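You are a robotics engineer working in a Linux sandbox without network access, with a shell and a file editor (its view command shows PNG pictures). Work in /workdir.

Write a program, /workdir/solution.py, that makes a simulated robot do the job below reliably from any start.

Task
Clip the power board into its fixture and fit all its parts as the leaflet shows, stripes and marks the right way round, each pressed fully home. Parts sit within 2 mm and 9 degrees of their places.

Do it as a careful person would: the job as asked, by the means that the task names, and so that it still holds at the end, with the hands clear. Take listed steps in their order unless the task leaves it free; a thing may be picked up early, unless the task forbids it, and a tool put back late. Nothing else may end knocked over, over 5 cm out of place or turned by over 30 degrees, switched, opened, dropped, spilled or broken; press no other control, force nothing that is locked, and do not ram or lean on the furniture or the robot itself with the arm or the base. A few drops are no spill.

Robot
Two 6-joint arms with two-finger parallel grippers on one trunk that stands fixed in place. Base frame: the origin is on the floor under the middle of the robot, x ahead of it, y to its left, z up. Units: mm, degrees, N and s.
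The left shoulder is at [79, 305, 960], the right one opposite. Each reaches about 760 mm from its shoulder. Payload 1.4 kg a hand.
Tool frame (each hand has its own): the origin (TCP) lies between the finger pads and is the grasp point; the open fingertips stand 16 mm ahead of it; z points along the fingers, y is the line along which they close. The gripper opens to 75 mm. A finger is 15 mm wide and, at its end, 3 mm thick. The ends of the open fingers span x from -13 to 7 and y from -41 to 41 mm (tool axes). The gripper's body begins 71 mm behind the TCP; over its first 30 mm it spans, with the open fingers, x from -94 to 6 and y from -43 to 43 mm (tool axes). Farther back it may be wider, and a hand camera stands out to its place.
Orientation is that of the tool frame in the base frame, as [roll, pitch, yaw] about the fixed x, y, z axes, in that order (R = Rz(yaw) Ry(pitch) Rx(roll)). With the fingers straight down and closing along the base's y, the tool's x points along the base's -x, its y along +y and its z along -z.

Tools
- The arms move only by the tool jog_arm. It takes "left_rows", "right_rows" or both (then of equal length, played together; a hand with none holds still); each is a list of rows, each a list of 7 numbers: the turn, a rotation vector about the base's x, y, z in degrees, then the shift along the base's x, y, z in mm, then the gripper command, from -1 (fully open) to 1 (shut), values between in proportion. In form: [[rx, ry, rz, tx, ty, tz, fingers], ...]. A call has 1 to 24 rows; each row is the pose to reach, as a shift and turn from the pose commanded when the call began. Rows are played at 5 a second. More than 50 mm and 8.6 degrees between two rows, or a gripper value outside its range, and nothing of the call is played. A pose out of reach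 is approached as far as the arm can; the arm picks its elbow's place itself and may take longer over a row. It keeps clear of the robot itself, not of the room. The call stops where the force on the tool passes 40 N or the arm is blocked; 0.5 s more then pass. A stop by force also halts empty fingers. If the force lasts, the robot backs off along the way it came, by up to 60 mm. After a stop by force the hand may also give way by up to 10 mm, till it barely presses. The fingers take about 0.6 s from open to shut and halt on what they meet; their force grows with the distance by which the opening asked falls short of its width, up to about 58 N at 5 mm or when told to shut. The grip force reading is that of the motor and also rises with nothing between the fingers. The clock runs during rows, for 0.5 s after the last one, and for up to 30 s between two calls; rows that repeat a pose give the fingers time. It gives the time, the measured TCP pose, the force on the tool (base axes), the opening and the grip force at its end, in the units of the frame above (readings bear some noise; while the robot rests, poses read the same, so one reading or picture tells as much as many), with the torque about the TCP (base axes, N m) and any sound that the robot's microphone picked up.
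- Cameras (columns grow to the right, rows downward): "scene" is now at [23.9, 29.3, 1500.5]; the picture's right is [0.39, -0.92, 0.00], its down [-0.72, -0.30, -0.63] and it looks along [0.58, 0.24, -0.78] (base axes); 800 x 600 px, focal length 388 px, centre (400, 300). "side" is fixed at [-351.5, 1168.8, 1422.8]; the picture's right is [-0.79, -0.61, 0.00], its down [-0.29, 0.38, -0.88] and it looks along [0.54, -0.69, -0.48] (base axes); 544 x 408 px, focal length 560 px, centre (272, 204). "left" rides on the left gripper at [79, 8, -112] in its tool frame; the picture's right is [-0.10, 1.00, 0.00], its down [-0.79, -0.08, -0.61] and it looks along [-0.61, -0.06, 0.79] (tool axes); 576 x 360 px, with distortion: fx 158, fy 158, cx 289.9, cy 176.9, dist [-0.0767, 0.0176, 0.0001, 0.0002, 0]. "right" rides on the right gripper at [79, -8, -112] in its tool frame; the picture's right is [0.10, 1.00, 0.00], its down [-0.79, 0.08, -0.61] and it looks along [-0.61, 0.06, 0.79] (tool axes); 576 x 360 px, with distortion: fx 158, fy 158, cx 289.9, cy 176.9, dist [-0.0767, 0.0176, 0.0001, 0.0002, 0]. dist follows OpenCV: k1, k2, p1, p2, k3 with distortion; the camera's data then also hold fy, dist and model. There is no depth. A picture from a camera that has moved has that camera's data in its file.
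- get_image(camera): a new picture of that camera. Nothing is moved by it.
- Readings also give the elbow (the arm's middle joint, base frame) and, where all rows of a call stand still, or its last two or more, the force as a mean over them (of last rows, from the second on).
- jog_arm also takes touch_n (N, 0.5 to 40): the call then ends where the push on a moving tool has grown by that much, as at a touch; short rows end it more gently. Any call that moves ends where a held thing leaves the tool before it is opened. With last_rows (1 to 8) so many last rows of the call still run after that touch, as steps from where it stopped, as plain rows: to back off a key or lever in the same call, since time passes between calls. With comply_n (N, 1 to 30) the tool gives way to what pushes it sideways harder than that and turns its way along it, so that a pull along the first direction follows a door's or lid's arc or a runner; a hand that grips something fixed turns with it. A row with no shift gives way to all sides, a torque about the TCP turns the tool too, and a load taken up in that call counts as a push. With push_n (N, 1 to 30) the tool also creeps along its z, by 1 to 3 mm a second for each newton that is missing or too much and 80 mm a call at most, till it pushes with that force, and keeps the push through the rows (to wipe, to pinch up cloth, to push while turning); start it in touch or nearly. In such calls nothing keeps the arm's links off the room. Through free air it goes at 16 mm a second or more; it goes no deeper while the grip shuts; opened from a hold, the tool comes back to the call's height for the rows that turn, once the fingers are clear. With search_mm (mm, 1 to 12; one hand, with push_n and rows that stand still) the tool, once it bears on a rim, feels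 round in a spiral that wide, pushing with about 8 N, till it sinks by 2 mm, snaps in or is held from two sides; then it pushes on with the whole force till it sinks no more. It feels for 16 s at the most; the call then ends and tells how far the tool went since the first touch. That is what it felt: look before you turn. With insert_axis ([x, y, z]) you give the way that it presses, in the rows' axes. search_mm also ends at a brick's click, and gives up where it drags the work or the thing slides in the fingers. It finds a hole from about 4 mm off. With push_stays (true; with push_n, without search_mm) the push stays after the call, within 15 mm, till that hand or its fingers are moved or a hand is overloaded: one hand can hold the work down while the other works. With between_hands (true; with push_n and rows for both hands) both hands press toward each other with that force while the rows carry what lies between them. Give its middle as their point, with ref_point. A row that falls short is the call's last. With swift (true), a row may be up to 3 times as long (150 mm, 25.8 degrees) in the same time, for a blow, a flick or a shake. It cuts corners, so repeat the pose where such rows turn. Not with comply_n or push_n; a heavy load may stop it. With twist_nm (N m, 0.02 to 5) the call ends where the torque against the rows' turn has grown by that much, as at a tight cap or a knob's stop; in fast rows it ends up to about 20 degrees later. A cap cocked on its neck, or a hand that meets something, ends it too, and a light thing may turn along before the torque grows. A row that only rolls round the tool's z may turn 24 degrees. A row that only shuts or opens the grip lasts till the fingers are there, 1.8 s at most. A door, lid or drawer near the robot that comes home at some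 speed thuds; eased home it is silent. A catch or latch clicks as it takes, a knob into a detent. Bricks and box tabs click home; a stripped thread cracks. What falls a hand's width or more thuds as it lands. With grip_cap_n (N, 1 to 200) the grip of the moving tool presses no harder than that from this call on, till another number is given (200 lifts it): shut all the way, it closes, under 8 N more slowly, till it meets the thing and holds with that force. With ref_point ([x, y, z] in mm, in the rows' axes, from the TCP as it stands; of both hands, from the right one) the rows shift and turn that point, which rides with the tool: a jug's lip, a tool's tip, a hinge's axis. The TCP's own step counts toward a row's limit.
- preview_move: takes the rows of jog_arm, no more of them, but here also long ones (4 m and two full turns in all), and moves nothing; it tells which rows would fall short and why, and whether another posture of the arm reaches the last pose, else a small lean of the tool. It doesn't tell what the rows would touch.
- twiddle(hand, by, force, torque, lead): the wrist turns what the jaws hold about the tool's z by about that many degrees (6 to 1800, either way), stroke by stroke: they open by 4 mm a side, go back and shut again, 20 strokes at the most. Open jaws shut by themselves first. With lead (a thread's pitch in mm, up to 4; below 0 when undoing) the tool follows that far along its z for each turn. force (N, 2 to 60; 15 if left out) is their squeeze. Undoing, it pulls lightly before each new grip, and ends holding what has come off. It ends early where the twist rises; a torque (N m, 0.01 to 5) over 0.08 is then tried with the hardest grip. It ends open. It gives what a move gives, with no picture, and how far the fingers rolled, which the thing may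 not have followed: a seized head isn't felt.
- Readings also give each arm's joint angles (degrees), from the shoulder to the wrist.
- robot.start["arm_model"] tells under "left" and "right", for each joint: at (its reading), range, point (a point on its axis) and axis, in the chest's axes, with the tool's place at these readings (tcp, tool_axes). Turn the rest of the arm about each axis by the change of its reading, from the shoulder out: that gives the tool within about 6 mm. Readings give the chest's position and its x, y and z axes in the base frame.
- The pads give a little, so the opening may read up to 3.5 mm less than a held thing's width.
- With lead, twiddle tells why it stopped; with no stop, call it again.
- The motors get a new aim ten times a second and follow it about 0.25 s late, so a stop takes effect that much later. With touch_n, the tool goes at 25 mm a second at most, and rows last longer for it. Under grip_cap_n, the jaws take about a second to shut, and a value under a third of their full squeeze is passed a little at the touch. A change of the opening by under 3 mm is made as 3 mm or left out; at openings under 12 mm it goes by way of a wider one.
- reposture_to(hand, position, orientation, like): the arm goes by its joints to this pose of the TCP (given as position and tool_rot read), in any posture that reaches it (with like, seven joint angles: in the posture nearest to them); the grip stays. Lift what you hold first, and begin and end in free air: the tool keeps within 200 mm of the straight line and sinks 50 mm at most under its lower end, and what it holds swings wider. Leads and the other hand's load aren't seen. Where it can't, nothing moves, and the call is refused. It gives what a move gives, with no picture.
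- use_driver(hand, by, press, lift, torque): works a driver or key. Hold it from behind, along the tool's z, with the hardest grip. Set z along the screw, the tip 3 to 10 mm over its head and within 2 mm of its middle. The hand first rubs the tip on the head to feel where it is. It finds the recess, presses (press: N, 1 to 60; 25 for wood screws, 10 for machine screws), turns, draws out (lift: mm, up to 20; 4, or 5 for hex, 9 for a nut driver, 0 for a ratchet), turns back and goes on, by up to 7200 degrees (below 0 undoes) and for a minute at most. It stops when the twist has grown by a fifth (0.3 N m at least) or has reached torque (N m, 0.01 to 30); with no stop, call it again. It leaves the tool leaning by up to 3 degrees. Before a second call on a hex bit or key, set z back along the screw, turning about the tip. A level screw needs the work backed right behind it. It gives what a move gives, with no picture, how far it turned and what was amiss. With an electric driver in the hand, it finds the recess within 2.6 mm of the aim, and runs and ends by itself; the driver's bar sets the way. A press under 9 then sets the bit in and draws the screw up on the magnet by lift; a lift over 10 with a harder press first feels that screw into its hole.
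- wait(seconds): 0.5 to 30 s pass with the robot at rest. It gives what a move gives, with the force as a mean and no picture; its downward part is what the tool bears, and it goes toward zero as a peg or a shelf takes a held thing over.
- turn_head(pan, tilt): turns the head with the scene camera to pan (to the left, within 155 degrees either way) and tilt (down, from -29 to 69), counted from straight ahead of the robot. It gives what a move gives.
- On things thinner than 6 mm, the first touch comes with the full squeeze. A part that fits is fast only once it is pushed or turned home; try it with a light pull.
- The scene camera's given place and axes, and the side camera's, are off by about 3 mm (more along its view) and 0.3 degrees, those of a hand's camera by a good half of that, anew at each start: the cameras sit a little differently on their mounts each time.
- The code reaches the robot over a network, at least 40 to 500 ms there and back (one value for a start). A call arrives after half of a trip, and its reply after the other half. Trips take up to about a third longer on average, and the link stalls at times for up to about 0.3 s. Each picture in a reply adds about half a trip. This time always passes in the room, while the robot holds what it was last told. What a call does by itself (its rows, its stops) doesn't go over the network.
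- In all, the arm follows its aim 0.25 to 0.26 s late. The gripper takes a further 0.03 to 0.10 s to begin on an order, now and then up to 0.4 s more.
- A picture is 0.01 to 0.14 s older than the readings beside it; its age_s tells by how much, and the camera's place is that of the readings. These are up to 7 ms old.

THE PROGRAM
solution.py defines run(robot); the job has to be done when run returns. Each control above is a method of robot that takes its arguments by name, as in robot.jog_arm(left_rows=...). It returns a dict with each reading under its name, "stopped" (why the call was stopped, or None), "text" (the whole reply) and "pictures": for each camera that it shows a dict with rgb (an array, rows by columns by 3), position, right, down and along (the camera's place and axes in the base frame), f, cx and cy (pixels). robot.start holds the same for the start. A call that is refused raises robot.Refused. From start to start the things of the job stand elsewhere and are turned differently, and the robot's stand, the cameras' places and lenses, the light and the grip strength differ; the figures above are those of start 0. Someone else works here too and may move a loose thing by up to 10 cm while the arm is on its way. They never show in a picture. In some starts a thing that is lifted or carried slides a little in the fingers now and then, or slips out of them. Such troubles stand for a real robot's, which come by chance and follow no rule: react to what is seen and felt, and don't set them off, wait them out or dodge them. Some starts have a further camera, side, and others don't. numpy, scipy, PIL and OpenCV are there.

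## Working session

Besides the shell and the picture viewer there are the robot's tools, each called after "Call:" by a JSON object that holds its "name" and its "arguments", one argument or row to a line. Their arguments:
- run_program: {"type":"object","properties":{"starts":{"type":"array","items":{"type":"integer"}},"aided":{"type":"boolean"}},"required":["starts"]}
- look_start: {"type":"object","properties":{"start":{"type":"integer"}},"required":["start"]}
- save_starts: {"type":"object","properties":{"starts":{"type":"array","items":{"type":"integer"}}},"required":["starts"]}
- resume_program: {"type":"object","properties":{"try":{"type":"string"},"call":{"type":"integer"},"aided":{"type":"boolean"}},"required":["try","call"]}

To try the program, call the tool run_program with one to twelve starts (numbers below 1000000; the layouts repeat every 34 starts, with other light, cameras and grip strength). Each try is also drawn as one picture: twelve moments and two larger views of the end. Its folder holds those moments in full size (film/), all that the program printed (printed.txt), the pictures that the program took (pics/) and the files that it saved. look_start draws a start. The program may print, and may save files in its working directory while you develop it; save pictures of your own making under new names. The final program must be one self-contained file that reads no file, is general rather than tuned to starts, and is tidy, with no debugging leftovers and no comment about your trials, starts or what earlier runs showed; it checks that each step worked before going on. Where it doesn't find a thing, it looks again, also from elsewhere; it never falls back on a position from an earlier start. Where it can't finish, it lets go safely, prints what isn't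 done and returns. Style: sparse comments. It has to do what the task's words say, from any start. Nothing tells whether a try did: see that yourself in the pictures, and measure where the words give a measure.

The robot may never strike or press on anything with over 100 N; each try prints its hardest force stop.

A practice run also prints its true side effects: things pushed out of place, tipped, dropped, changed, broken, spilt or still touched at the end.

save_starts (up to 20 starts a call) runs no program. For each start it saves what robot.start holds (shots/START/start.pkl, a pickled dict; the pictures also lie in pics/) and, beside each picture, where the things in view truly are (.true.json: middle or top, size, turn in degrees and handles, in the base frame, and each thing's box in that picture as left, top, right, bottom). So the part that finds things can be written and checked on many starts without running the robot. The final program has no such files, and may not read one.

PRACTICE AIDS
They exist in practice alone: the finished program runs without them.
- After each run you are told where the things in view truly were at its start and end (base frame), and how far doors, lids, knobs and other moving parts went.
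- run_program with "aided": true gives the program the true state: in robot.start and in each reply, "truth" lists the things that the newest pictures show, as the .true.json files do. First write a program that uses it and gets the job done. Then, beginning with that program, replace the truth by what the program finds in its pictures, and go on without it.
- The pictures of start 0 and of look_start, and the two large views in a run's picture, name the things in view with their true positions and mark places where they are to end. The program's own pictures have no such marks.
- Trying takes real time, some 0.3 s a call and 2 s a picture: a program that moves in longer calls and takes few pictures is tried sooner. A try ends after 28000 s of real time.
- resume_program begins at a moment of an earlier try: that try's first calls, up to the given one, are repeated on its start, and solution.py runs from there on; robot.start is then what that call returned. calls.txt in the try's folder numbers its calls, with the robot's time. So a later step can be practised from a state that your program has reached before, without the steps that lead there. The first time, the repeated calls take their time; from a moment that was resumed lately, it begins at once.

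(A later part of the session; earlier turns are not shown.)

```bash
cd /workdir && cat src/d_robot.py src/e_grasps.py
```

```text
# ---------------------------------------------------------------- the robot and what it knows

class Trouble(Exception):
    """A step did not go as it should."""


class Belief:
    """The joint uncertainty of the arms' errors and the things' poses."""

    def __init__(self):
        self.cov, self.spans = np.zeros((0, 0)), {}

    def reset(self, owner, cov):
        if owner not in self.spans:
            self.spans[owner] = slice(len(self.cov), len(self.cov) + len(cov))
            self.cov = np.pad(self.cov, (0, len(cov)))
        span = self.spans[owner]
        self.cov[span], self.cov[:, span] = 0, 0
        self.cov[span, span] = cov

    def of(self, owner):
        return self.cov[self.spans[owner], self.spans[owner]]

    def blur(self, owner, cov, first=0, keep=1.0):
        span = slice(self.spans[owner].start + first, self.spans[owner].start + first + len(cov))
        self.cov[span] *= keep
        self.cov[:, span] *= keep
        self.cov[span, span] += cov

    def effect(self, owner, J, first=0):
        H, start = np.zeros((6, len(self.cov))), self.spans[owner].start + first
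        H[:, start:start + J.shape[1]] = J
        return H

    def update(self, H, before, after, change):
        K = self.cov @ H.T @ np.linalg.inv(before)
        self.cov -= K @ (before - after) @ K.T
        self.cov = (self.cov + self.cov.T) / 2
        for owner, span in self.spans.items():
            owner.correct(K[span] @ change)


class Thing:
    """Something to be moved; its pose T is given in the tool frame while an arm holds it."""

    def __init__(self, belief, name, kind, T, cov):
        self.belief, self.name, self.kind, self.model = belief, name, kind, kind.model
        self.width, self.rivals, self.eyes, self.slot = 0, [], [], None
        self.put(T, cov)

    def put(self, T, cov, holder=None):
        self.T, self.holder, self.gauged = T, holder, False
        self.belief.reset(self, cov)

    def correct(self, change):
        self.T = self.T @ twist(change)

    @property
    def world(self):
        return self.holder.tool @ self.T if self.holder else self.T

    @property
    def middle(self):
        return apply(self.world, self.model.middle)

    @property
    def grasp(self):
        return Grasps(inv(self.T)[None], np.array([self.width]), np.zeros(1))

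    def doubt(self, shift, turn):
        """A spread about the middle, along the axes of the world or of the tool that holds it."""
        return spread(shift, turn, pose(self.T[:3, :3].T, self.model.middle))

    def effect(self):
        H = self.belief.effect(self, np.eye(6))
        return H + adjoint(inv(self.T)) @ self.holder.effect() if self.holder else H


TIP = np.array([0.0, 0.0, 12.0])
MIDDLE = pose(None, (450, 0, 760))
WOBBLE = spread(0.8, 0.25, pose(None, (-20, 0, -60)))


class Arm:
    """One arm. Its errors are those of its stand, its joints' zeros, the posture at hand and its camera's seat."""

    def __init__(self, rig, hand):
        self.rig, self.hand, self.belief = rig, hand, rig.belief
        self.errors, self.droop, self.lag = np.zeros(24), rad([0, -0.1, -0.12, 0, 0, 0]), np.zeros(6)
        self.order, self.q, self.opening, self.strain, self.clamped = None, None, 75.0, np.zeros(6), 0
        self.name, self.eyes = hand + " hand", []
        self.belief.reset(self, block_diag(spread(15, 1), np.diag(rad([2.0] * 6) ** 2), WOBBLE, spread(2.5, 0.25)))

    def read(self, reply, anew):
        self.reading = pose(Rotation.from_euler("xyz", reply[self.hand + "_tool_rot"], degrees=True).as_matrix(),
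                            reply[self.hand + "_position"])
        self.force, self.gap = np.array(reply[self.hand + "_force"]), reply[self.hand + "_finger_gap"]
        q = inverse(self.hand, self.reading)
        if self.q is not None:
            moved = np.abs(q - self.q)
            keep = math.exp(-deg(moved.sum()) / 90)
            self.errors[12:18] *= keep
            self.belief.blur(self, (1 - keep ** 2) * WOBBLE, 12, keep)
            pull = np.tanh((inverse(self.hand, self.order) - self.droop - self.strain / STIFFNESS - q) / (0.4 * FRICTION))
            self.lag = np.where(moved > rad(0.6), pull, np.clip(self.lag + (q - self.q) / BACKLASH, -1, 1))
        if anew:
            self.order = self.reading
        self.q, self.bent = q, sag(self.hand, q) - BACKLASH * self.lag - GIVE * self.strain

    def correct(self, change):
        self.errors += change

    @property
    def stand(self):
        return MIDDLE @ twist(self.errors[:6]) @ inv(MIDDLE)

    def poses(self, q):
        """Where the tool truly is at these readings."""
        return self.stand @ forward(self.hand, q + self.errors[6:12] + self.bent) @ twist(self.errors[12:18])

    def joints(self, T):
        """The readings at which the tool is truly at these poses."""
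        q = inverse(self.hand, inv(self.stand) @ T @ inv(twist(self.errors[12:18]))) - self.errors[6:12]
        return q - (sag(self.hand, q) if q.ndim == 1 else self.bent)

    @property
    def tool(self):
        return self.poses(self.q)

    world = tool

    @property
    def model(self):
        return fingers(round(2 * self.gap) / 2)

    @property
    def tip(self):
        return apply(self.tool, TIP)

    @property
    def eye(self):
        return apply(self.tool, self.seat[:3, 3])

    @property
    def seat(self):
        return mount(self.hand) @ twist(self.errors[18:])

    def effect(self):
        """How the errors move the tool, in its own frame."""
        frames = links(self.hand, self.q + self.errors[6:12])
        ways, points = axes(self.hand, frames)
        back = inv(frames[-1])
        by_joints = adjoint(back) @ np.vstack([np.cross(points, ways).T, ways.T])
        return self.belief.effect(self, np.hstack([adjoint(back @ MIDDLE), by_joints, np.eye(6)]))

    def play(self, orders, **options):
        """Runs through poses of the robot's own reckoning; tells whether nothing held it up."""
        for k in range(0, len(orders), 24):
            part = orders[k:k + 24]
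            rows = [[*deg(rotvec(T[:3, :3] @ self.order[:3, :3].T)).tolist(), *(T[:3, 3] - self.order[:3, 3]).tolist(),
                     float(np.clip(1 - self.opening / 37.5, -1, 1))] for T in part]
            reply = self.rig.robot.jog_arm(**{self.hand + "_rows": rows}, **options)
            short = "out of reach" in reply["text"]
            if reply["stopped"] or short:
                self.strain = np.zeros(6)
                self.rig.take(reply, self)
                if short:
                    self.reset()
            else:
                self.order = part[-1]
                self.rig.take(reply)
            if self.gap < self.clamped - 4:
                raise Trouble(f"the {self.hand} hand lost its hold")
            if reply["stopped"] or short:
                return False
        return True

    def follow(self, path, push=0.0, at=None, **options):
        """Runs through joint angles, leading each joint by its friction, and comes to bear down on a point."""
        most, last, orders = FRICTION + BACKLASH, self.q - BACKLASH * self.lag - GIVE * self.strain, []
        give, before = GIVE + 1 / STIFFNESS, self.strain
        lead = np.clip(inverse(self.hand, self.order) - last - self.droop - give * before, -most, most)
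        ways, points = axes(self.hand, links(self.hand, self.q + self.errors[6:12]))
        lever = apply(inv(self.stand), self.tip if at is None else at) - points
        self.strain = np.cross(ways, lever) @ (-push / 1000 * self.stand[2, :3])
        for q, strain in zip(path, np.linspace(before, self.strain, len(path) + 1)[1:]):
            share = np.minimum(np.abs(q - last) / rad(0.08), 1)
            lead, last = lead + share * (most * np.sign(q - last) - lead), q
            orders.append(forward(self.hand, np.clip(q + lead + self.droop + give * strain, *(LIMITS + (0.005, -0.005)).T)))
        return self.play(fill(self.order, orders), **options)

    def glide(self, *goals, step=15, **options):
        """Moves the tool along straight lines."""
        return self.follow([self.joints(T) for T in fill(self.tool, goals, step, step / 3)], **options)

    def settle(self, goal, within=1.0, step=8):
        """Glides to a pose, and makes up for what friction leaves short."""
        for _ in range(4):
            if not self.glide(goal, step=step):
                raise Trouble(f"the {self.hand} hand was stopped")
            if norm(self.tip - apply(goal, TIP)) < within:
                break

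    def bear(self, push, at=None):
        """Goes over to a downward force where the tool stands."""
        return self.follow([self.joints(self.tool)] * int(2 + max(push, 2 * norm(self.strain)) / 4), push, at)

    def reset(self):
        """Makes the robot's order known again, in free air."""
        turn = Rotation.from_matrix(self.reading[:3, :3]).as_euler("xyz", degrees=True)
        self.order = self.reading
        self.rig.take(self.rig.robot.reposture_to(hand=self.hand, position=self.order[:3, 3].tolist(), orientation=turn.tolist(),
                                                  like=self.rig.reply[self.hand + "_joint angles"]))

    def grip(self, opening, **options):
        self.opening, self.clamped = opening, 0
        self.play([self.order], **options)


def fill(start, goals, step=49, turn=8.4):
    """Poses along straight lines through the goals, in steps of limited size."""
    poses = []
    for goal in goals:
        d, v = goal[:3, 3] - start[:3, 3], Rotation.from_matrix(goal[:3, :3] @ start[:3, :3].T).as_rotvec()
        n = math.ceil(max(norm(d) / step, deg(norm(v)) / turn, 1))
        poses += [pose(rotation(v * k / n) @ start[:3, :3], start[:3, 3] + d * k / n) for k in range(1, n + 1)]
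        start = goal
    return poses


class Rig:
    """The robot's controls and cameras."""

    def __init__(self, robot):
        self.robot, self.reply, self.belief = robot, robot.start, Belief()
        self.arms = {hand: Arm(self, hand) for hand in SIDE}
        self.lenses = {name: Lens(robot.start["pictures"][name]) for name in ("scene", *SIDE)}
        for arm in self.arms.values():
            arm.read(robot.start, True)

    def take(self, reply, stopped=None):
        self.reply = reply
        for arm in self.arms.values():
            arm.read(reply, arm is stopped)

    def picture(self, name):
        data = self.robot.get_image(camera=name)["pictures"][name]
        R = Rotation.from_matrix(np.stack([data["right"], data["down"], data["along"]], 1)).as_matrix()
        return Picture(self.lenses[name], data["rgb"], pose(R, data["position"]))


# ---------------------------------------------------------------- room and grasps

def clearance(poses, balls, obstacles, most=30.0):
    """How far balls that ride on each of some poses stay from the obstacles, up to a most."""
    P = apply(poses, balls[:, :3]).reshape(-1, 3).astype(np.float32)
    radii = np.tile(balls[:, 3], len(poses))
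    gaps = np.full(len(P), most)
    for model, T in obstacles:
        Q = apply(inv(T), P)
        close = np.flatnonzero((np.abs(Q - model.box.centre) - model.box.half).max(1) - radii < gaps)
        if len(close):
            gaps[close] = np.minimum(gaps[close], model.distance(Q[close]) - radii[close])
    return gaps.reshape(len(poses), -1).min(1) if len(poses) else gaps


def height(poses, balls):
    return (poses[:, 2, :3] @ balls[:, :3].T - balls[:, 3]).min(1) + poses[:, 2, 3] - TABLE


def apart(hand, q, other):
    """Room between the arms' links, at joint angles of one and of the other."""
    gaps = norm(limbs(hand, q)[..., None, :] - limbs(OTHER[hand], other)[..., None, :, :], axis=-1) - 85
    gaps[..., -2:, -2:] = np.inf
    return gaps.min((-1, -2))


def rim(model, T):
    """Small balls on the edges of a thing."""
    P = np.concatenate([model.hull[::len(model.hull) // 24 + 1], model.box.corners * 0.5 + model.middle * 0.5])
    if model.box.half.max() > 50:
        P = np.concatenate([P, [(x, y, -0.8) for x in np.linspace(-100, 100, 11) for y in np.linspace(-65, 65, 8)]])
    return np.c_[apply(T, P), np.zeros(len(P))]


@dataclass
class Grasps:
    """Tool poses in a part's frame, the part's width there, and what each costs."""
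    T: np.ndarray
    width: np.ndarray
    cost: np.ndarray

    def __getitem__(self, which):
        return Grasps(self.T[which], self.width[which], self.cost[which])

    def __len__(self):
        return len(self.T)

    def plus(self, cost):
        """These grasps with a further cost, the cheapest first, without the impossible ones."""
        total = self.cost + cost
        return Grasps(self.T, self.width, total)[np.argsort(total)[:np.isfinite(total).sum()]]

    def sample(self, n):
        return self[draw(self.cost, n)]

    @staticmethod
    def join(sets):
        return Grasps(*(np.concatenate([getattr(s, name) for s in sets]) for name in ("T", "width", "cost")))


CHANCE = np.random.default_rng(0)


def draw(costs, n):
    """Which n to look into: mostly cheap ones."""
    return np.argsort(costs - 0.3 * CHANCE.gumbel(size=len(costs)))[:n]


def tight(gap, least):
    return np.where(gap > least, (2.2 / np.maximum(gap - least + 1.5, 1)) ** 2, np.inf)


def together(hand, givers, takers):
    """The cost of both grippers being on a part, for each pair of grasps."""
    rel = inv(givers.T)[:, None] @ takers.T
    gaps = np.where(rel[..., 2, 2] < 0.6, 8.0, -1.0)
    for a, b in itertools.product(np.unique(givers.width), np.unique(takers.width)):
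        for own, other, count in ((a, b + 10, 16), (a + 6, b, 16), (a, b + 10, None), (a + 6, b, None)):
            which = (gaps > 1) & (givers.width == a)[:, None] & (takers.width == b)
            room = clearance(rel[which], bulk(OTHER[hand], other)[:count], [(gripper(hand, own), np.eye(4))], 8.0)
            gaps[which] = np.minimum(gaps[which], room)
    return tight(gaps, 1)


def weakness(kind, face, T):
    """From 0 for a full grip to over 1 for one that can't be trusted."""
    u, v = (face.across + 1) % 3, (face.across + 2) % 3
    steps = np.linspace(-0.92, 0.92, 12)
    spots = np.tile(face.centre, (144, 1))
    spots[:, [u, v]] += np.array(list(itertools.product(steps, steps))) * face.half[[u, v]]
    x, _, z = np.moveaxis(apply(inv(T), spots), -1, 0)
    touch = (z < 16) & (z > -4) & (x < EDGE) & (x > FINGER[0][1] + 0.9 * (z - 16))
    count = touch.sum(1) + 1e-6
    centre = touch @ spots / count[:, None]
    reach = np.sqrt(np.maximum(touch @ (spots * spots).sum(1) / count - (centre * centre).sum(1), 1e-6))
    narrow = min(face.half[u], face.half[v])
    area = count / 36 * face.half[u] * face.half[v] * max(3.5 / narrow, 1)
    off = norm((centre - kind.model.middle)[:, [k for k in (u, v) if k != 2]], axis=1) * (kind is not BOARD)
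    return (2.0 / reach) ** 2 + (35 / area) ** 2 + (off / 9) ** 2


@lru_cache(None)
def grasps(kind, rough=False):
    """Ways to hold a part; the rough ones, end to end, only serve to move it on the table."""
    sets = []
    for face in (kind.ends, *kind.makeshift) if rough else kind.pinches:
        a, u, v = face.across, (face.across + 1) % 3, (face.across + 2) % 3
        n = 12000 if kind.axis is None else 60000
        turn, flip = CHANCE.uniform(0, 2 * math.pi, n), CHANCE.choice((-1, 1), n)
        y, z = flip[:, None] * np.eye(3)[a], np.outer(np.cos(turn), np.eye(3)[u]) + np.outer(np.sin(turn), np.eye(3)[v])
        x = np.cross(y, z)
        tip = face.centre + CHANCE.uniform(-1, 1, (n, 3)) * np.maximum(face.half, 7) * (np.arange(3) != a)
        T, width = pose(np.stack([x, y, z], -1), tip - 16 * z - 0.75 * x), round(2 * face.half[a])
        cost = np.concatenate([weakness(kind, face, some) for some in np.array_split(T, n // 3000)])
        found = Grasps(T, np.full(n, width), cost + rough)[(cost < 1.3) & (((tip - face.centre) * z).sum(1) < 9)]
        found = found[np.concatenate([clearance(some, bulk("left", width), [(kind.model, np.eye(4))], 1.0) > -1.2
                                      for some in np.array_split(found.T, n // 3000)])]
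        if kind.axis is not None:
            found.T = pose(about(kind.axis, CHANCE.uniform(0, math.pi, len(found)))) @ found.T
        sets.append(found)
    return Grasps.join(sets)
```

```bash
cd /workdir && cat src/f_cell.py
```

```text
# ---------------------------------------------------------------- the bench: looking and moving about

SURE = 60


class View:
    """A picture from a hand's camera, good until something moves."""

    def __init__(self, bench, arm):
        self.bench, self.arm, self.shot = bench, arm, bench.rig.picture(arm.hand)

    def picture(self, thing=None):
        return Picture(self.shot.lens, self.shot.rgb, self.arm.tool @ self.arm.seat, self.bench.in_the_way(thing, self.arm))

    def expect(self, thing, T):
        """How the errors shift a thing against the camera, and how unsure that makes its place in the picture."""
        arm, belief = self.arm, self.bench.belief
        camera = adjoint(inv(arm.seat)) @ arm.effect() + belief.effect(arm, np.eye(6), 18)
        H = thing.effect() - adjoint(inv(T) @ arm.tool @ arm.seat) @ camera
        middle = thing.model.middle
        sight = apply(inv(T) @ arm.tool @ arm.seat, (0, 0, 0)) - middle
        size = thing.model.box.half.max()
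        noise = spread(0.15, 0.08 + 8 / size, pose(None, middle))
        noise[:3, :3] += np.outer(sight, sight) * (0.3 / size) ** 2
        return H, H @ belief.cov @ H.T + noise

    def measure(self, thing, start=None):
        picture, T = self.picture(thing), thing.world
        H, cov = self.expect(thing, T)
        corners, root = thing.model.box.corners, np.linalg.cholesky(cov)
        moves = np.array([picture.project(apply(T @ twist(d), corners)) - picture.project(apply(T, corners)) for d in root.T])
        doubt = np.median(np.sqrt((moves ** 2).sum((0, 2))))
        if doubt > 6 and start is None and thing.model.box.half.max() > 90:
            search = Search(picture, thing.middle, 170, 60)
            start = next((found for _, found in search.best(thing.model, [T @ pose(rz(a)) for a in (-0.1, 0, 0.1)], 1)), T)
        scales = [s for s in (4, 2.5, 1.5, 0.8) if s < doubt and s < 0.12 * thing.model.box.half.max()] + [0, 0]
        return fit(picture, thing.model, T, cov, scales, start)

    def accept(self, thing, found):
        H, cov = self.expect(thing, thing.world)
        self.bench.belief.update(H, cov, found.cov, untwist(inv(thing.world) @ found.T))
        thing.eyes.append(apply(inv(thing.world), self.arm.eye))

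    def weigh(self, part):
        """Counts the picture for and against the other ways in which a part may be turned."""
        picture, T, loose = self.picture(part), part.world, spread(1, 4, pose(None, part.model.middle))
        cov, ways = self.expect(part, T)[1] + loose, [(np.eye(4), 0.0)] + part.rivals
        own = self.measure(part).T
        fits = [fit(picture, part.model, T @ F, carried(cov, inv(F)), (0.7, 0, 0), own @ F) for F, _ in ways]
        scores = np.array([score + found.gain for (_, score), found in zip(ways, fits)])
        best = int(np.argmax(scores))
        self.bench.weighed(part, ways, fits)
        if fits[best].match < 0.4:
            return
        F = ways[best][0]
        part.rivals = [(inv(F) @ way, score - scores[best]) for k, ((way, _), score) in enumerate(zip(ways, scores))
                       if k != best and score > scores[best] - SURE]
        if best:
            part.put(part.T @ F, carried(self.bench.belief.of(part) + loose, inv(F)), part.holder)

    def observe(self, thing, least=0.5):
        found = self.measure(thing)
        seen = found.match >= least and found.presence > 0.35 and found.gain > 0
        if seen:
            self.accept(thing, found)
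        self.bench.note(self, thing, found)
        return seen

    def shift(self, part):
        """By how many pixels a held part is seen off its place in the fingers."""
        picture, T = self.picture(part), part.world
        found = fit(picture, part.model, T, part.doubt((2.5, 0.3, 2.5), (0.5, 6, 0.5)))
        self.bench.note(self, part, found)
        off = picture.project(apply(found.T, part.model.hull)) - picture.project(apply(T, part.model.hull))
        return math.sqrt((off ** 2).sum(1).mean())


def hidden(model, T, cameras, blockers):
    """The share of a thing that is out of each camera's sight."""
    spots = apply(T, model.middle + CORNERS * model.box.half * 0.6)
    lines = spots[:, None] + (cameras[:, None, None] - spots[:, None]) * np.geomspace(0.05, 0.9, 12)[:, None]
    blocked = clearance(pose(None, lines.reshape(-1, 3)), np.array([(0, 0, 0, 1.5)]), blockers, 1.0) < 0
    return blocked.reshape(lines.shape[:3]).any(2).mean(1)


def parking(hand):
    s = SIDE[hand]
    return inverse(hand, pose(aim(75 * s, 10), (150, 610 * s, 1000)))


class Bench:
    """The arms among the things on the table."""

    def __init__(self, robot):
        self.rig = Rig(robot)
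        self.arms, self.belief = self.rig.arms, self.rig.belief
        self.fixture, self.board, self.clips, self.mounted = None, None, {}, False
        self.parts, self.furniture, self.hiders, self.unknown = [], [], [], []

    def note(self, view, thing, found):
        pass

    def weighed(self, part, ways, fits):
        pass

    def held(self, arm):
        return next((thing for thing in [self.board] + self.parts if thing and thing.holder is arm), None)

    def loose(self, *skip):
        return [(thing.model, thing.world) for thing in [self.board] + self.parts if thing and thing not in skip]

    def clip_poses(self):
        return [(CLIP, self.fixture.T @ wing(pivot, turn)) for pivot, turn in self.clips.items()]

    def hands(self, *skip):
        return [(gripper(arm.hand, round(arm.gap)), arm.tool) for arm in self.arms.values() if arm not in skip]

    def in_the_way(self, thing, arm):
        """What may hide a thing from an arm's camera."""
        hands = self.hands(arm) + [(gripper(arm.hand, round(arm.gap), False), arm.tool)]
        if isinstance(thing, Arm):
            return hands[1:] + self.loose(self.board) + [(Model([Solid("black", (-110, 20), 55, (-90, -40))]), thing.tool)]
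        if thing is self.fixture:
            return hands + self.loose()
        return hands + self.loose(thing, self.board) + (self.clip_poses() if thing is self.board else [])

    def obstacles(self, *skip):
        bolted = [(FIXTURE, self.fixture.T)] + self.clip_poses() if self.fixture else []
        return [(PLINTH, np.eye(4))] + self.furniture + self.hiders + self.unknown + bolted + self.loose(*skip)

    def room(self, arm, poses, alone=False):
        """Clearance of a hand and its load at some poses; alone, the other arm doesn't count."""
        load, balls, other = self.held(arm), bulk(arm.hand, round(max(arm.gap, arm.opening))), self.arms[OTHER[arm.hand]]
        if load:
            balls = np.r_[balls, rim(load.model, load.T)]
        obstacles = self.obstacles(load) + ([] if alone else self.hands(arm))
        room = np.minimum(clearance(poses, balls, obstacles, 40.0), height(poses, balls))
        return room if alone else np.minimum(room, apart(arm.hand, arm.joints(poses), other.q))

    def route(self, arm, goal):
        """Rows that lead to some joint angles over everything, slower where there is little room."""
        start, end, best = arm.tool, arm.poses(goal), None

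        def via(T, h, way):
            home = unit((150, 250 * SIDE[arm.hand], 0) - T[:3, 3] * (1, 1, 0))
            return shifted(T, h * (UP, UP + home, 0.3 * UP - T[:3, 2])[way])

        for rise, fall, way in ((0, 0, 0), (40, 0, 0), (0, 40, 0), (40, 40, 0), (0, 70, 2), (70, 70, 2), (90, 90, 0), (70, 70, 1),
                                (150, 150, 0), (130, 130, 1), (130, 130, 2)):
            stops = [via(T, h, way) for T, h in ((start, rise), (end, fall)) if h]
            stops = [arm.q, *map(arm.joints, stops), goal]
            stops = np.clip(stops, *LIMITS.T)
            path = np.concatenate([stops[:1]] + [np.linspace(a, b, int(deg(np.abs(b - a).max()) / 2) + 5)[1:] for a, b in zip(stops, stops[1:])])
            poses = arm.poses(path)
            room, P = self.room(arm, poses), poses[:, :3, 3]
            need = np.minimum(np.minimum(room[0] + 0.3 * norm(P - P[0], axis=1), room[-1] + 0.3 * norm(P - P[-1], axis=1)) - 2, 25)
            if best is None or (room - need).min() > best[0]:
                best = (room - need).min(), path, poses, room
            if best[0] >= 0:
                break
        if best[0] < -3:
            return None
        _, path, poses, room = best
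        pace = np.clip(1.2 * room[1:], 10, 42)
        rows = np.r_[0, np.cumsum(np.maximum(norm(np.diff(poses[:, :3, 3], axis=0), axis=1), 6 * angle(poses[1:], poses[:-1])) / pace + 1e-6)]
        at = np.linspace(0, rows[-1], math.ceil(rows[-1]) + 1)[1:]
        return np.stack([np.interp(at, rows, q) for q in path.T], 1)

    def travel(self, arm, goal, opening=None):
        """Takes a hand to a pose, or to joint angles; the other arm makes way if it has to."""
        goal, other = goal if goal.ndim == 1 else arm.joints(goal), self.arms[OTHER[arm.hand]]
        arm.opening = arm.opening if opening is None else opening
        for last in (False, True):
            path = self.route(arm, goal)
            if path is not None and arm.follow([*path, goal]):
                moved = np.abs(path[-1] - path[max(len(path) - 3, 0)]) > rad(1)
                arm.droop = np.clip(arm.droop + 0.15 * moved * (goal + BACKLASH * arm.lag - arm.q), -0.008, 0.008)
                return
            if last or self.held(other) or np.abs(goal - parking(arm.hand)).max() < 0.01:
                break
            self.park(other)
        raise Trouble(f"the {arm.hand} arm has no clear way")

    def park(self, arm):
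        if np.abs(arm.q - parking(arm.hand)).max() > 0.1:
            self.travel(arm, parking(arm.hand))

    def make_way(self, arm, place):
        """Parks the other arm if it is near a place."""
        other = self.arms[OTHER[arm.hand]]
        if norm((np.r_[limbs(other.hand, other.q), [other.tip]] - place)[:, :2], axis=1).min() < 190:
            self.park(other)

    def viewpoints(self, arm, place, distances, yaws, leans, rolls=(0,), offs=(12,), asides=(0,)):
        """Reachable tool poses from which the camera sees a place, clear of its own fingers."""
        radial = deg(math.atan2(place[1] - 300 * SIDE[arm.hand], place[0] - 60))
        distance, yaw, lean, roll, off, aside = (g.ravel() for g in np.meshgrid(distances, np.add(yaws, radial), leans, rolls, offs, asides))
        R, sight = aim(yaw, lean, roll), distance[:, None] * (ry(rad(-off)) @ rx(rad(aside)) @ UP)
        poses = pose(R, place - (R @ (mount(arm.hand)[:3, 3] + sight)[..., None])[..., 0])
        return poses[(slack(arm.joints(poses)) > 6) & (height(poses, bulk(arm.hand, 75)) > 25)]

    def vantages(self, arm, thing):
        """Poses for a good look at a thing that adds to the last one, the best first."""
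        place, T, size = thing.middle, thing.world, max(norm(thing.model.box.half) / 50, 1)
        poses = self.viewpoints(arm, place, np.array((120, 160, 210, 270)) * size ** 0.5, range(-90, 91, 30), range(-10, 56, 13),
                                offs=(0, 17), asides=(-30, 0, 30))
        cameras = apply(poses, arm.seat[:3, 3])
        far = norm(place - cameras, axis=1)
        sight = (place - cameras) / far[:, None]
        cost = far / 110 / size + 0.3 * np.abs(arm.joints(poses) - arm.q).max(1) + np.maximum(sight[:, 2] + 0.5, 0) * 3
        cost += 0.6 * np.maximum(sight @ T[:3, 2] + 0.4, 0) + sum(2 * (sight @ unit(place - apply(T, eye))) ** 2 for eye in thing.eyes[-1:])
        uv = self.rig.lenses[arm.hand].project(apply(inv(poses @ arm.seat), apply(T, thing.model.box.corners)))
        cost += np.maximum(np.abs(uv - self.rig.lenses[arm.hand].centre) - (230, 155), 0).max((1, 2)) / 20
        cost += 3 * hidden(thing.model, T, cameras, self.loose(thing, self.board) + self.unknown + self.hiders[:1])
        return poses[np.argsort(cost)]

    def face(self, arm, thing, shun=()):
        """Takes a hand's camera to a good look at a thing, keeping off some shapes; tells whether there is one."""
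        poses, busy = self.vantages(arm, thing)[:200], self.held(self.arms[OTHER[arm.hand]]) is not None
        room = np.minimum(self.room(arm, poses, not busy), clearance(poses, bulk(arm.hand, round(arm.gap)), shun)) if len(poses) else []
        for last in (busy, True):
            for T in poses[np.greater(room, 24)][:8]:
                if self.route(arm, arm.joints(T)) is not None:
                    self.travel(arm, T)
                    return True
            if last:
                return False
            self.park(self.arms[OTHER[arm.hand]])

    def seat_camera(self, arm):
        """Finds how the camera sits, and how sharp it is, from its view of the open fingers."""
        view, cov = View(self, arm), self.belief.of(arm)[18:, 18:]
        shot, model = view.shot, fingers(round(arm.gap))
        picture = Picture(shot.lens, shot.rgb, arm.seat, [(Model([Solid("black", (-100, 30), 80, (-90, -38))]), np.eye(4))])
        J = -adjoint(arm.seat)
        cov = J @ cov @ J.T + spread(0.1, 0.03)
        found = fit(picture, model, np.eye(4), cov, (2, 1, 0, 0))
        if found.match > 0.6:
            self.belief.update(self.belief.effect(arm, J, 18), cov, found.cov, untwist(found.T))
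            self.focus(Picture(shot.lens, shot.rgb, picture.camera, picture.others), model, found.T)
        return found.match > 0.6

    @staticmethod
    def focus(picture, model, T):
        def match(softness):
            picture.lens.softness = softness
            return fit(picture, model, T, spread(0.2, 0.05), (0,)).match
        picture.lens.softness = max((0.45, 0.6, 0.75, 0.9, 1.1, 1.35), key=match)

    def calibrate(self, arm):
        """Learns an arm's errors by looking at the fixture from several sides."""
        place = self.fixture.T[:3, 3]
        poses = self.viewpoints(arm, place, (240, 330), range(-75, 76, 25), (-10, 10, 30, 50), (-20, 0, 20))
        joints = arm.joints(poses[(poses[:, 2, 3] > TABLE + 120) & (self.room(arm, poses, True) > 25)])
        picks = [int(np.argmin(norm(joints - joints.mean(0), axis=1)))]
        while len(picks) < min(7, len(joints)):
            picks.append(int(np.argmax(norm(joints[:, None] - joints[picks], axis=2).min(1))))
        seated, seen, first = False, 0, picks[0]
        while picks:
            pick = first if first in picks else min(picks, key=lambda k: np.abs(joints[k] - arm.q).max())
            picks.remove(pick)
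            self.travel(arm, joints[pick], 75)
            seated = seated or self.seat_camera(arm)
            seen += View(self, arm).observe(self.fixture, 0.45)
            if seen < 3:
                self.belief.blur(arm, spread(2.0, 0.2))
        if seen < 4:
            raise Trouble(f"the {arm.hand} camera can't make out the fixture")
```

```bash
cd /workdir && cat src/g_find.py src/h_plan.py
```

```text
# ---------------------------------------------------------------- finding the things

class Map:
    """The table as a picture shows it, redrawn from straight above."""

    STEP = 2.0
    LEVEL = TABLE + 9
    LENS = Lens({"f": 5000 / STEP, "cx": 420, "cy": 210, "rgb": np.zeros((420, 840))})
    CAMERA = pose(np.array([[0, -1, 0], [-1, 0, 0], [0, 0, -1]]), (500, 0, LEVEL + 5000))
    POINTS = apply(CAMERA, 5000 * LENS.rays((0, 0, 840, 420)))

    def __init__(self, picture):
        self.source, self.uv = picture, picture.project(self.POINTS).astype(np.float32)
        whole = (0, 0, picture.lens.width, picture.lens.height)
        self.free = ~grow(np.isfinite(nearest(picture, whole)), 2)
        self.shown = (self.warp(self.free) > 0.99) & (norm(self.POINTS - picture.camera[:3, 3], axis=2) < 1.9 * (picture.camera[2, 3] - TABLE))
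        rgb = self.warp(picture.rgb)
        hues = shades(blur(rgb, 1.5))[..., :2]
        bluish = self.shown & (hues[..., 1] < -10)
        self.colour = np.median(rgb[bluish], 0) if bluish.any() else np.zeros(3, np.float32)
        self.plain = self.shown & (norm(hues - shades(self.colour)[:2], axis=2) < 0.55 * norm(shades(self.colour)[:2]))
        self.picture = Picture(self.LENS, np.where(self.shown[..., None], rgb, self.colour), self.CAMERA)

    def warp(self, img):
        return cv2.remap(img.astype(np.float32), self.uv, None, cv2.INTER_LINEAR)

    @classmethod
    def at(cls, img, places):
        u, v = np.clip(cls.LENS.project(apply(inv(cls.CAMERA), places)).round().astype(int), 0, (839, 419)).T
        return img[v, u]

    def table(self):
        """The table's top, with all that is on it."""
        _, labels, stats, _ = cv2.connectedComponentsWithStats(cv2.erode(self.plain.astype(np.uint8), np.ones((5, 5))))
        largest = 1 + np.argmax(stats[1:, cv2.CC_STAT_AREA])
        hull = cv2.convexHull(cv2.findNonZero((labels == largest).astype(np.uint8)))
        return cv2.fillConvexPoly(np.zeros(labels.shape, np.uint8), hull, 1) > 0

    def locate(self, model, level, yaws, tilt=0.1, keep=2):
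        """Where a flat thing lies."""
        middle = self.CAMERA[:3, 3] * (1, 1, 0) + level * UP
        poses = [pose(rz(rad(yaw)), middle) for yaw in yaws]
        found = Search(self.picture, middle, norm(model.box.half), 800).best(model, poses, keep)
        fits = [fit(self.source, model, T, spread((8, 8, tilt), (tilt, tilt, 6)), (2.5, 1.5, 0.8, 0)) for _, T in found]
        return max(fits, key=lambda e: e.gain, default=Estimate(poses[0], None))

    def oddness(self, things):
        """How much each spot differs from the bare table and the big things on it."""
        seen = self.source.rgb.astype(np.float32)
        drawn, cover = np.zeros_like(seen), np.zeros(seen.shape[:2], bool)
        for model, T in things:
            c = fit(self.source, model, T, spread(2, 0.4), (1, 0, 0)).last
            if c:
                cut = np.s_[c.box[1]:c.box[3], c.box[0]:c.box[2]]
                drawn[cut][c.region], cover[cut][c.region] = c.drawn[c.region], True
        table = np.where((cover | ~self.free)[..., None], fill_in(seen, self.free & ~cover, 8), seen).astype(np.uint8)
        size = 2 * int(40 * self.source.lens.f / (self.source.camera[2, 3] - TABLE)) + 1
        expected, seen = blur(np.where(cover[..., None], drawn, cv2.medianBlur(table, size)).astype(np.float32), 0.6), blur(seen, 0.6)
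        shadow = np.clip(seen.sum(2) / (expected.sum(2) + 1), 0.5, 1)[..., None]
        expected, seen, around = shades(expected * shadow), shades(seen), np.ones((3, 3))
        more, less = np.maximum(seen - cv2.dilate(expected, around), 0), np.maximum(cv2.erode(expected, around) - seen, 0)
        return self.warp(norm(more + less, axis=2)) * self.shown

    def blobs(self, oddness, least):
        """The places where something seems to lie, the plainest first."""
        within = np.hypot(self.POINTS[..., 0] - 60, np.abs(self.POINTS[..., 1]) - 300) < 770
        strength, places = blur(np.minimum(oddness, 30) * within, 2.5), []
        while strength.max() > least and len(places) < 25:
            spot = cv2.minMaxLoc(strength)[3]
            weight = cv2.circle(np.zeros_like(strength), spot, 11, 1, -1) * strength ** 2
            places.append(np.tensordot(weight, self.POINTS, 2) / weight.sum())
            cv2.circle(strength, spot, 15, 0, -1)
        return places


class Scout(Bench):
    def nearer(self, place):
        return self.arms["left" if place[1] > 0 else "right"]

    def bodies(self):
        """What hides the table from a camera: the robot, and the parts that are known."""
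        arms = [(Model([Solid("black", *[near(c, 55) for c in P]) for P in limbs(arm.hand, arm.q)[:-2]]), np.eye(4)) for arm in self.arms.values()]
        return [(PLINTH, np.eye(4))] + arms + self.hands() + self.loose(self.board)

    def find_fixture(self, view):
        found = view.locate(OPEN_FIXTURE, TABLE + 11.1, range(-130, -45, 8))
        if found.match < 0.4:
            raise Trouble("the fixture is not to be seen")
        level = pose(rz(heading(found.T)), (*found.T[:2, 3], TABLE + 11.1))
        self.fixture = Thing(self.belief, "fixture", Kind(OPEN_FIXTURE), level, spread(0.01, 0.001))
        self.clips = dict.fromkeys(PIVOTS, 0)

    def find_board(self, view):
        found = view.locate(BOARD.model, TABLE + 18, range(0, 360, 10), 6, 3)
        if found.match < 0.3:
            raise Trouble("the board is not to be seen")
        self.board = Thing(self.belief, "board", BOARD, found.T, spread(6, 4))
        self.board.rivals = [(pose(rz(math.pi)), 0.0)]

    def find_leaflet(self, picture):
        F, found = self.fixture.T, []
        for x in (-120, 0, 120):
            poses = [pose(F[:3, :3] @ rz(rad(turn)), apply(F, (x, 240, TABLE - F[2, 3]))) for turn in range(-30, 31, 6)]
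            found += Search(picture, apply(poses[5], LEAFLET.middle), 280, 100).best(LEAFLET, poses, 1)
        fits = [fit(picture, LEAFLET, T, spread((12, 12, 0.1), (0.5, 0.1, 4)), (4, 2.5, 1.5, 0.8)) for _, T in found]
        self.furnished(fits)
        return [(LEAFLET, e.T) for e in sorted(fits, key=lambda e: -e.gain)[:1] if e.match > 0.3]

    def furnished(self, finds):
        pass

    def survey(self, pan=0, least=13):
        """Goes over the whole table with the head's camera; gives the places where unknown things lie."""
        for arm in self.arms.values():
            self.park(arm)
        self.rig.take(self.rig.robot.turn_head(pan=pan, tilt=56))
        return self.chart(self.rig.picture("scene"), least)

    def chart(self, picture, least):
        picture.others = self.bodies()
        view = Map(picture)
        self.top = view.table()
        if not self.fixture:
            self.find_fixture(view)
        if not self.board:
            self.find_board(view)
        self.hiders = self.find_leaflet(picture)
        picture.others = picture.others + self.hiders
        self.furniture, ahead = [], deg(heading(self.fixture.T))
        for model, span in zip(PLATES + (REST,) * self.mounted, (45, 90, 90)):
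            rest = Map(Picture(picture.lens, picture.rgb, picture.camera, picture.others + self.flats()))
            found = rest.locate(model, TABLE, ahead + np.arange(-span, span, 9))
            self.furnished([found])
            if found.match > 0.4:
                self.furniture.append((model, found.T))
        if not self.mounted:
            self.hiders.append((Model([Solid("white", 140, 105, (-40, -3))]), self.board.T))
        picture.others = self.bodies() + self.hiders
        view = Map(picture)
        oddness = view.oddness(self.flats()) * self.top
        self.plain = cv2.distanceTransform((self.top & view.plain & (oddness < 9)).astype(np.uint8), cv2.DIST_L2, 3) * Map.STEP
        self.charted(view, oddness)
        return view.blobs(oddness, least)

    def charted(self, *a):
        pass

    def flats(self):
        return self.furniture + [(FIXTURE, self.fixture.T), (BOARD.model, self.board.T)] + self.clip_poses()

    def bare(self, spots):
        return Map.at(self.plain, spots) > 27

    def ground(self, place, radius):
        """The lowest and the highest level that a thing at some place may lie on."""
        ring = np.array([(r * math.cos(a), r * math.sin(a)) for r in (0, radius / 2, radius) for a in rad(range(0, 360, 45))])
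        levels = np.arange(TABLE, TABLE + 25, 0.5)
        P = np.dstack([np.broadcast_to((place[:2] + ring)[:, None], (len(ring), len(levels), 2)), np.tile(levels, (len(ring), 1))])
        inside = np.any([model.distance(apply(inv(T), P)) < 0.25 for model, T in self.flats() if model is not CLIP], 0)
        tops = np.where(inside, levels, TABLE).max(1)
        return tops.min(), tops.max()

    def guesses(self, picture, place, name, reach):
        """The poses in which a kind of part would explain a picture best, with the doubt that goes with each."""
        kind = KINDS[name]
        size, found = norm(kind.model.box.half), []
        low, high = self.ground(place, size)
        level, uneven = (low + high) / 2, min(high - low, 10)
        search = Search(picture, np.r_[place[:2], level + size / 2], size, reach)
        for k, (gain, T) in enumerate(search.best(kind.model, lying(kind.rests, place, level), 8)):
            gain, T = search.climb(kind.model, gain, T, range(0 if uneven > 2 and k < 4 else 2, 3))
            cov = spread((5, 5, 3 + uneven / 2), (5 + uneven / 2, 5 + uneven / 2, 8), pose(T[:3, :3].T, kind.model.middle))
            cov += spread(0, 30 * (np.arange(3) == kind.axis))
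            estimate = fit(picture, kind.model, T, cov, (1.2, 0.7, 0, 0))
            found.append((estimate.gain + gain, estimate, T, cov))
        return sorted(found, key=lambda guess: -guess[0])

    def missing(self):
        return [name for name in KINDS if sum(part.name == name for part in self.parts) < sum(slot.kind == name for slot in SLOTS)]

    def identify(self, view, place):
        """Takes stock of the part that a view shows at a place, if there is one."""
        picture, level = view.picture(), np.mean(self.ground(place, 15))
        search = Search(picture, np.r_[place[:2], level + 12], 30, 18)

        def likeness(name):
            kind = KINDS[name]
            return max((gain for gain, _ in search.best(kind.model, lying(kind.rests[:6:2], place, level, 30), 1)), default=0)

        likely = {name: likeness(name) for name in KINDS}
        names = [name for name in sorted(likely, key=likely.get)[-2:] if likely[name] > 0.5 * max(likely.values())]
        found = {name: guesses for name in names if (guesses := self.guesses(picture, place, name, 18))}
        self.identified(view, place, found, likely)
        name = max(found, key=lambda n: found[n][0][0], default=None)
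        if name in self.missing():
            part = Thing(self.belief, name, KINDS[name], pose(None, place), np.eye(6))
            if self.recognise(view, part, found[name]):
                self.parts.append(part)

    def recognise(self, view, part, guesses):
        """Takes the best guess for a part's pose, if it is good, and keeps the others in mind."""
        if not guesses or guesses[0][1].match < 0.4 or guesses[0][1].presence < 0.55:
            return False
        (_, best, T, cov), kind = guesses[0], part.kind
        part.put(T, cov)
        view.accept(part, view.measure(part, best.T))
        part.rivals = []
        for F in kind.flips + [inv(best.T) @ other.T for _, other, _, _ in guesses[1:]]:
            known = np.array([np.eye(4)] + [way for way, _ in part.rivals])
            if angle(F @ kind.alike[:, None], known).min() > 20:
                part.rivals.append((F, 0.0))
        view.weigh(part)
        return True

    def identified(self, *a):
        pass

    def in_fixture(self, place):
        return (np.abs(apply(inv(self.fixture.T), place)[:2]) < (140, 100)).all()

    def inspect(self, places):
        """Takes a close look at the places that no known part accounts for; till the board is in, only in the fixture."""
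        self.unknown = [(LUMP.model, pose(None, (*place[:2], TABLE))) for place in places]
        while self.missing():
            efforts = [self.effort(T[:3, 3]) + 30 * k if self.mounted or self.in_fixture(T[:3, 3]) else np.inf for k, (_, T) in enumerate(self.unknown)]
            if not np.isfinite(efforts).any():
                return
            model, T = self.unknown.pop(int(np.argmin(efforts)))
            place, arm = apply(T, model.middle), self.nearer(T[:3, 3])
            if any(part.model.distance(apply(inv(part.world), place)) < 9 for part in self.parts):
                continue
            lump = Thing(Belief(), "lump", LUMP, T, np.eye(6))
            self.make_way(arm, place)
            if self.face(arm, lump, shun=[(model, T)]):
                self.identify(View(self, arm), place)
        self.unknown = []

    def effort(self, place):
        return norm(self.nearer(place).tip - place)

    def take_stock(self):
        self.inspect(self.survey())


# ---------------------------------------------------------------- choosing grasps

HANDING = 1.0
TURNS = Rotation.random(1500, random_state=0).as_matrix()


def back(T, distance):
    return T @ pose(None, (0, 0, -distance))


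class Planner(Scout):
    def other(self, arm):
        return self.arms[OTHER[arm.hand]]

    def reach(self, arm, part, G, places, spare, leeway=0):
        """What it costs to have each grasp on a part at the best of some places, and which place that is."""
        cost, where = np.full(len(G), np.inf), np.zeros(len(G), int)
        down = np.einsum("pk,gkc->pgc", places[:, 2, :3], G.T[:, :3, 1:3])
        p, g = np.nonzero((np.abs(down[..., 0]) < 0.45) & (down[..., 1] < -0.3))
        p, g = np.array([p, g])[:, draw(G.cost[g], 20000)]
        W = places[p] @ G.T[g]
        free = np.minimum(slack(arm.joints(W)), slack(arm.joints(shifted(W, 25 * UP))) + 2) - leeway
        own = np.where(free > 1, 2.5 / np.maximum(free, 1), np.inf) + 3 * down[p, g, 0] ** 2
        for width in np.unique(G.width):
            balls = bulk(arm.hand, width + spare, leeway)
            which = np.flatnonzero(G.width[g] == width)
            own[which] += 0.3 * tight(height(W[which], balls), 0.3)
            order = which[draw(own[which] + G.cost[g[which]], len(which))]
            own[order[800:]], which = np.inf, order[:800][np.isfinite(own[order[:800]])]
            own[which] += tight(clearance(W[which], balls, self.obstacles(part), 8.0), 0.7)
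        order = np.argsort(-own)
        cost[g[order]], where[g[order]] = own[order], p[order]
        return cost, where

    def fitting(self, arm, part, goal, G, leeway=0):
        return self.reach(arm, part, G, goal @ part.kind.alike, 6, leeway)

    def onward(self, arm, part, goal, G, depth):
        """The grasps that lead to a goal with no more than so many hand-overs, with the cost of the rest."""
        direct = G.plus(self.fitting(arm, part, goal, G, 4)[0])
        if not depth or not len(G):
            return direct
        takers = self.onward(self.arms[OTHER[arm.hand]], part, goal, grasps(part.kind), depth - 1).sample(110)
        some = G.sample(110)
        handed = some.plus(HANDING + (together(arm.hand, some, takers) + takers.cost).min(1, initial=np.inf))
        return Grasps.join([direct, handed]).plus(0)

    def picks(self, arm, part):
        G = grasps(part.kind)
        return G.plus(self.reach(arm, part, G, part.T[None], 13)[0])

    def rough_picks(self, arm, part):
        """Grasps that need not be square to a part: the fingers turn it as they shut."""
        sets = []
        for turn in (-28, -14, 0, 14, 28):
            twisted = turned(part.T, rz(rad(turn)), part.middle)
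            for G in (grasps(part.kind), grasps(part.kind, True)):
                G = G.plus(self.reach(arm, part, G, twisted[None], 13 + abs(turn) // 3)[0] + abs(turn) / 20)[:40]
                sets.append(Grasps(inv(part.T) @ twisted @ G.T, G.width, G.cost))
        return Grasps.join(sets).plus(0)

    def first_grasp(self, part, goal):
        """The cost, the hand and the grasp with which a part is best taken up on its way to a goal."""
        picks, best = {arm: self.picks(arm, part) for arm in self.arms.values()}, (np.inf, None, None)
        for depth, enough in enumerate((2.0, 3.5, 0) if part is not self.board else (0,)):
            for arm, G in picks.items():
                G = self.onward(arm, part, goal, G, depth)
                if len(G) and G.cost[0] < best[0]:
                    best = G.cost[0], arm, G[:1]
            if best[0] < enough:
                break
        return best

    def best_place(self, part, goal, places):
        """From which of some places a part is best taken to its goal, and at what cost."""
        best = np.inf, places[0]
        for depth, enough in enumerate((2.5, 0) if part is not self.board else (0,)):
            for arm in self.arms.values():
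                G = self.onward(arm, part, goal, grasps(part.kind), depth).sample(400)
                cost, where = self.reach(arm, part, G, places, 13, 3)
                if (cost + G.cost).min(initial=np.inf) < best[0]:
                    best = (cost + G.cost).min(), places[where[np.argmin(cost + G.cost)]]
            if best[0] < enough:
                break
        return best

    def takings(self, part, goal):
        """The grasps with which the other hand may take a part over."""
        giver, taker, G = part.holder, self.other(part.holder), grasps(part.kind)
        direct = self.onward(taker, part, goal, G, 0).sample(1500)
        direct = direct.plus(HANDING + together(giver.hand, part.grasp, direct)[0])
        if direct.cost.min(initial=np.inf) < 4:
            return direct.sample(12)
        some = G.sample(2000)
        some = self.onward(taker, part, goal, some.plus(HANDING + together(giver.hand, part.grasp, some)[0]), 1)
        return Grasps.join([direct, some]).sample(12)

    def showings(self, part):
        """Poses of the other hand, in a held part's frame, from which it sees what the holder's own camera can't."""
        arm, helper, n = part.holder, self.other(part.holder), 1500
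        R, middle = TURNS[CHANCE.permutation(len(TURNS))[:n]], part.model.middle
        sight = (R @ ry(rad(CHANCE.uniform(-28, -8, n))) @ rx(rad(CHANCE.uniform(-20, 20, n))))[:, :, 2]
        far = CHANCE.uniform(95, 150, n)
        cameras = middle - far[:, None] * sight
        T, holder = pose(R, cameras) @ inv(helper.seat), [(gripper(arm.hand, part.width), inv(part.T))]
        own = unit(middle - apply(inv(part.T), arm.seat[:3, 3]))
        cost = far / 80 + 3 * hidden(part.model, np.eye(4), cameras, holder) + 3 * (sight @ own) ** 2 - np.abs(sight @ part.T[1, :3])
        cost += sum(1.5 * np.maximum(sight @ unit(middle - eye), 0) ** 4 for eye in part.eyes[-3:])
        cost += np.where(clearance(T, bulk(helper.hand, round(helper.gap)), holder + [(part.model, np.eye(4))]) > 22, 0, np.inf)
        return Grasps(T, np.full(n, round(helper.gap)), np.zeros(n)).plus(cost)[:60]

    def meetings(self, part, options, distance):
        """Poses of the holder, each with an option that the other hand can get to from some distance back; the best first."""
        giver, taker = part.holder, self.other(part.holder)
        spots = np.array(list(itertools.product((300, 370, 440), (-110, 0, 110), (TABLE + 90, TABLE + 140))))
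        places = pose(TURNS, spots[:, None]).reshape(-1, 4, 4) @ pose(None, -part.model.middle)
        places = places[slack(giver.joints(places @ inv(part.T))) > 10]
        places, options = places[CHANCE.integers(len(places), size=40000)], options[CHANCE.integers(len(options), size=40000)]
        A, B = places @ inv(part.T), places @ options.T
        qa, qb = giver.joints(A), taker.joints(B)
        free = np.minimum(slack(qa), slack(qb))
        over = np.abs(apply(inv(self.fixture.T), places[:, :3, 3])[:, :2]) < (130, 95)
        cost = options.cost + 12 / np.maximum(free, 1e-3) + 0.7 * (A[:, 2, 2] + (B @ taker.seat)[:, 2, 2]) + places[:, 2, 3] / 250
        cost += 0.3 * over.all(1) + 0.15 * np.abs(qa - giver.q).max(1)
        best = np.argsort(cost)[:min(300, (free > 8).sum())]
        A, B, options = A[best], B[best], options[best]
        ok = apart(giver.hand, qa[best], qb[best]) > 20
        for arm, T, gap in ((giver, A, part.width), (taker, B, min(options.width.max(initial=0) + 16, 75))):
            for poses in (T, back(T, distance)):
                balls = bulk(arm.hand, gap)
                ok &= (slack(arm.joints(poses)) > 5) & (height(poses, balls) > 28)
                ok &= clearance(poses, balls, self.obstacles(part)) > 26
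        return [(A[k], options[[k]]) for k in np.flatnonzero(ok)[:10]]
```

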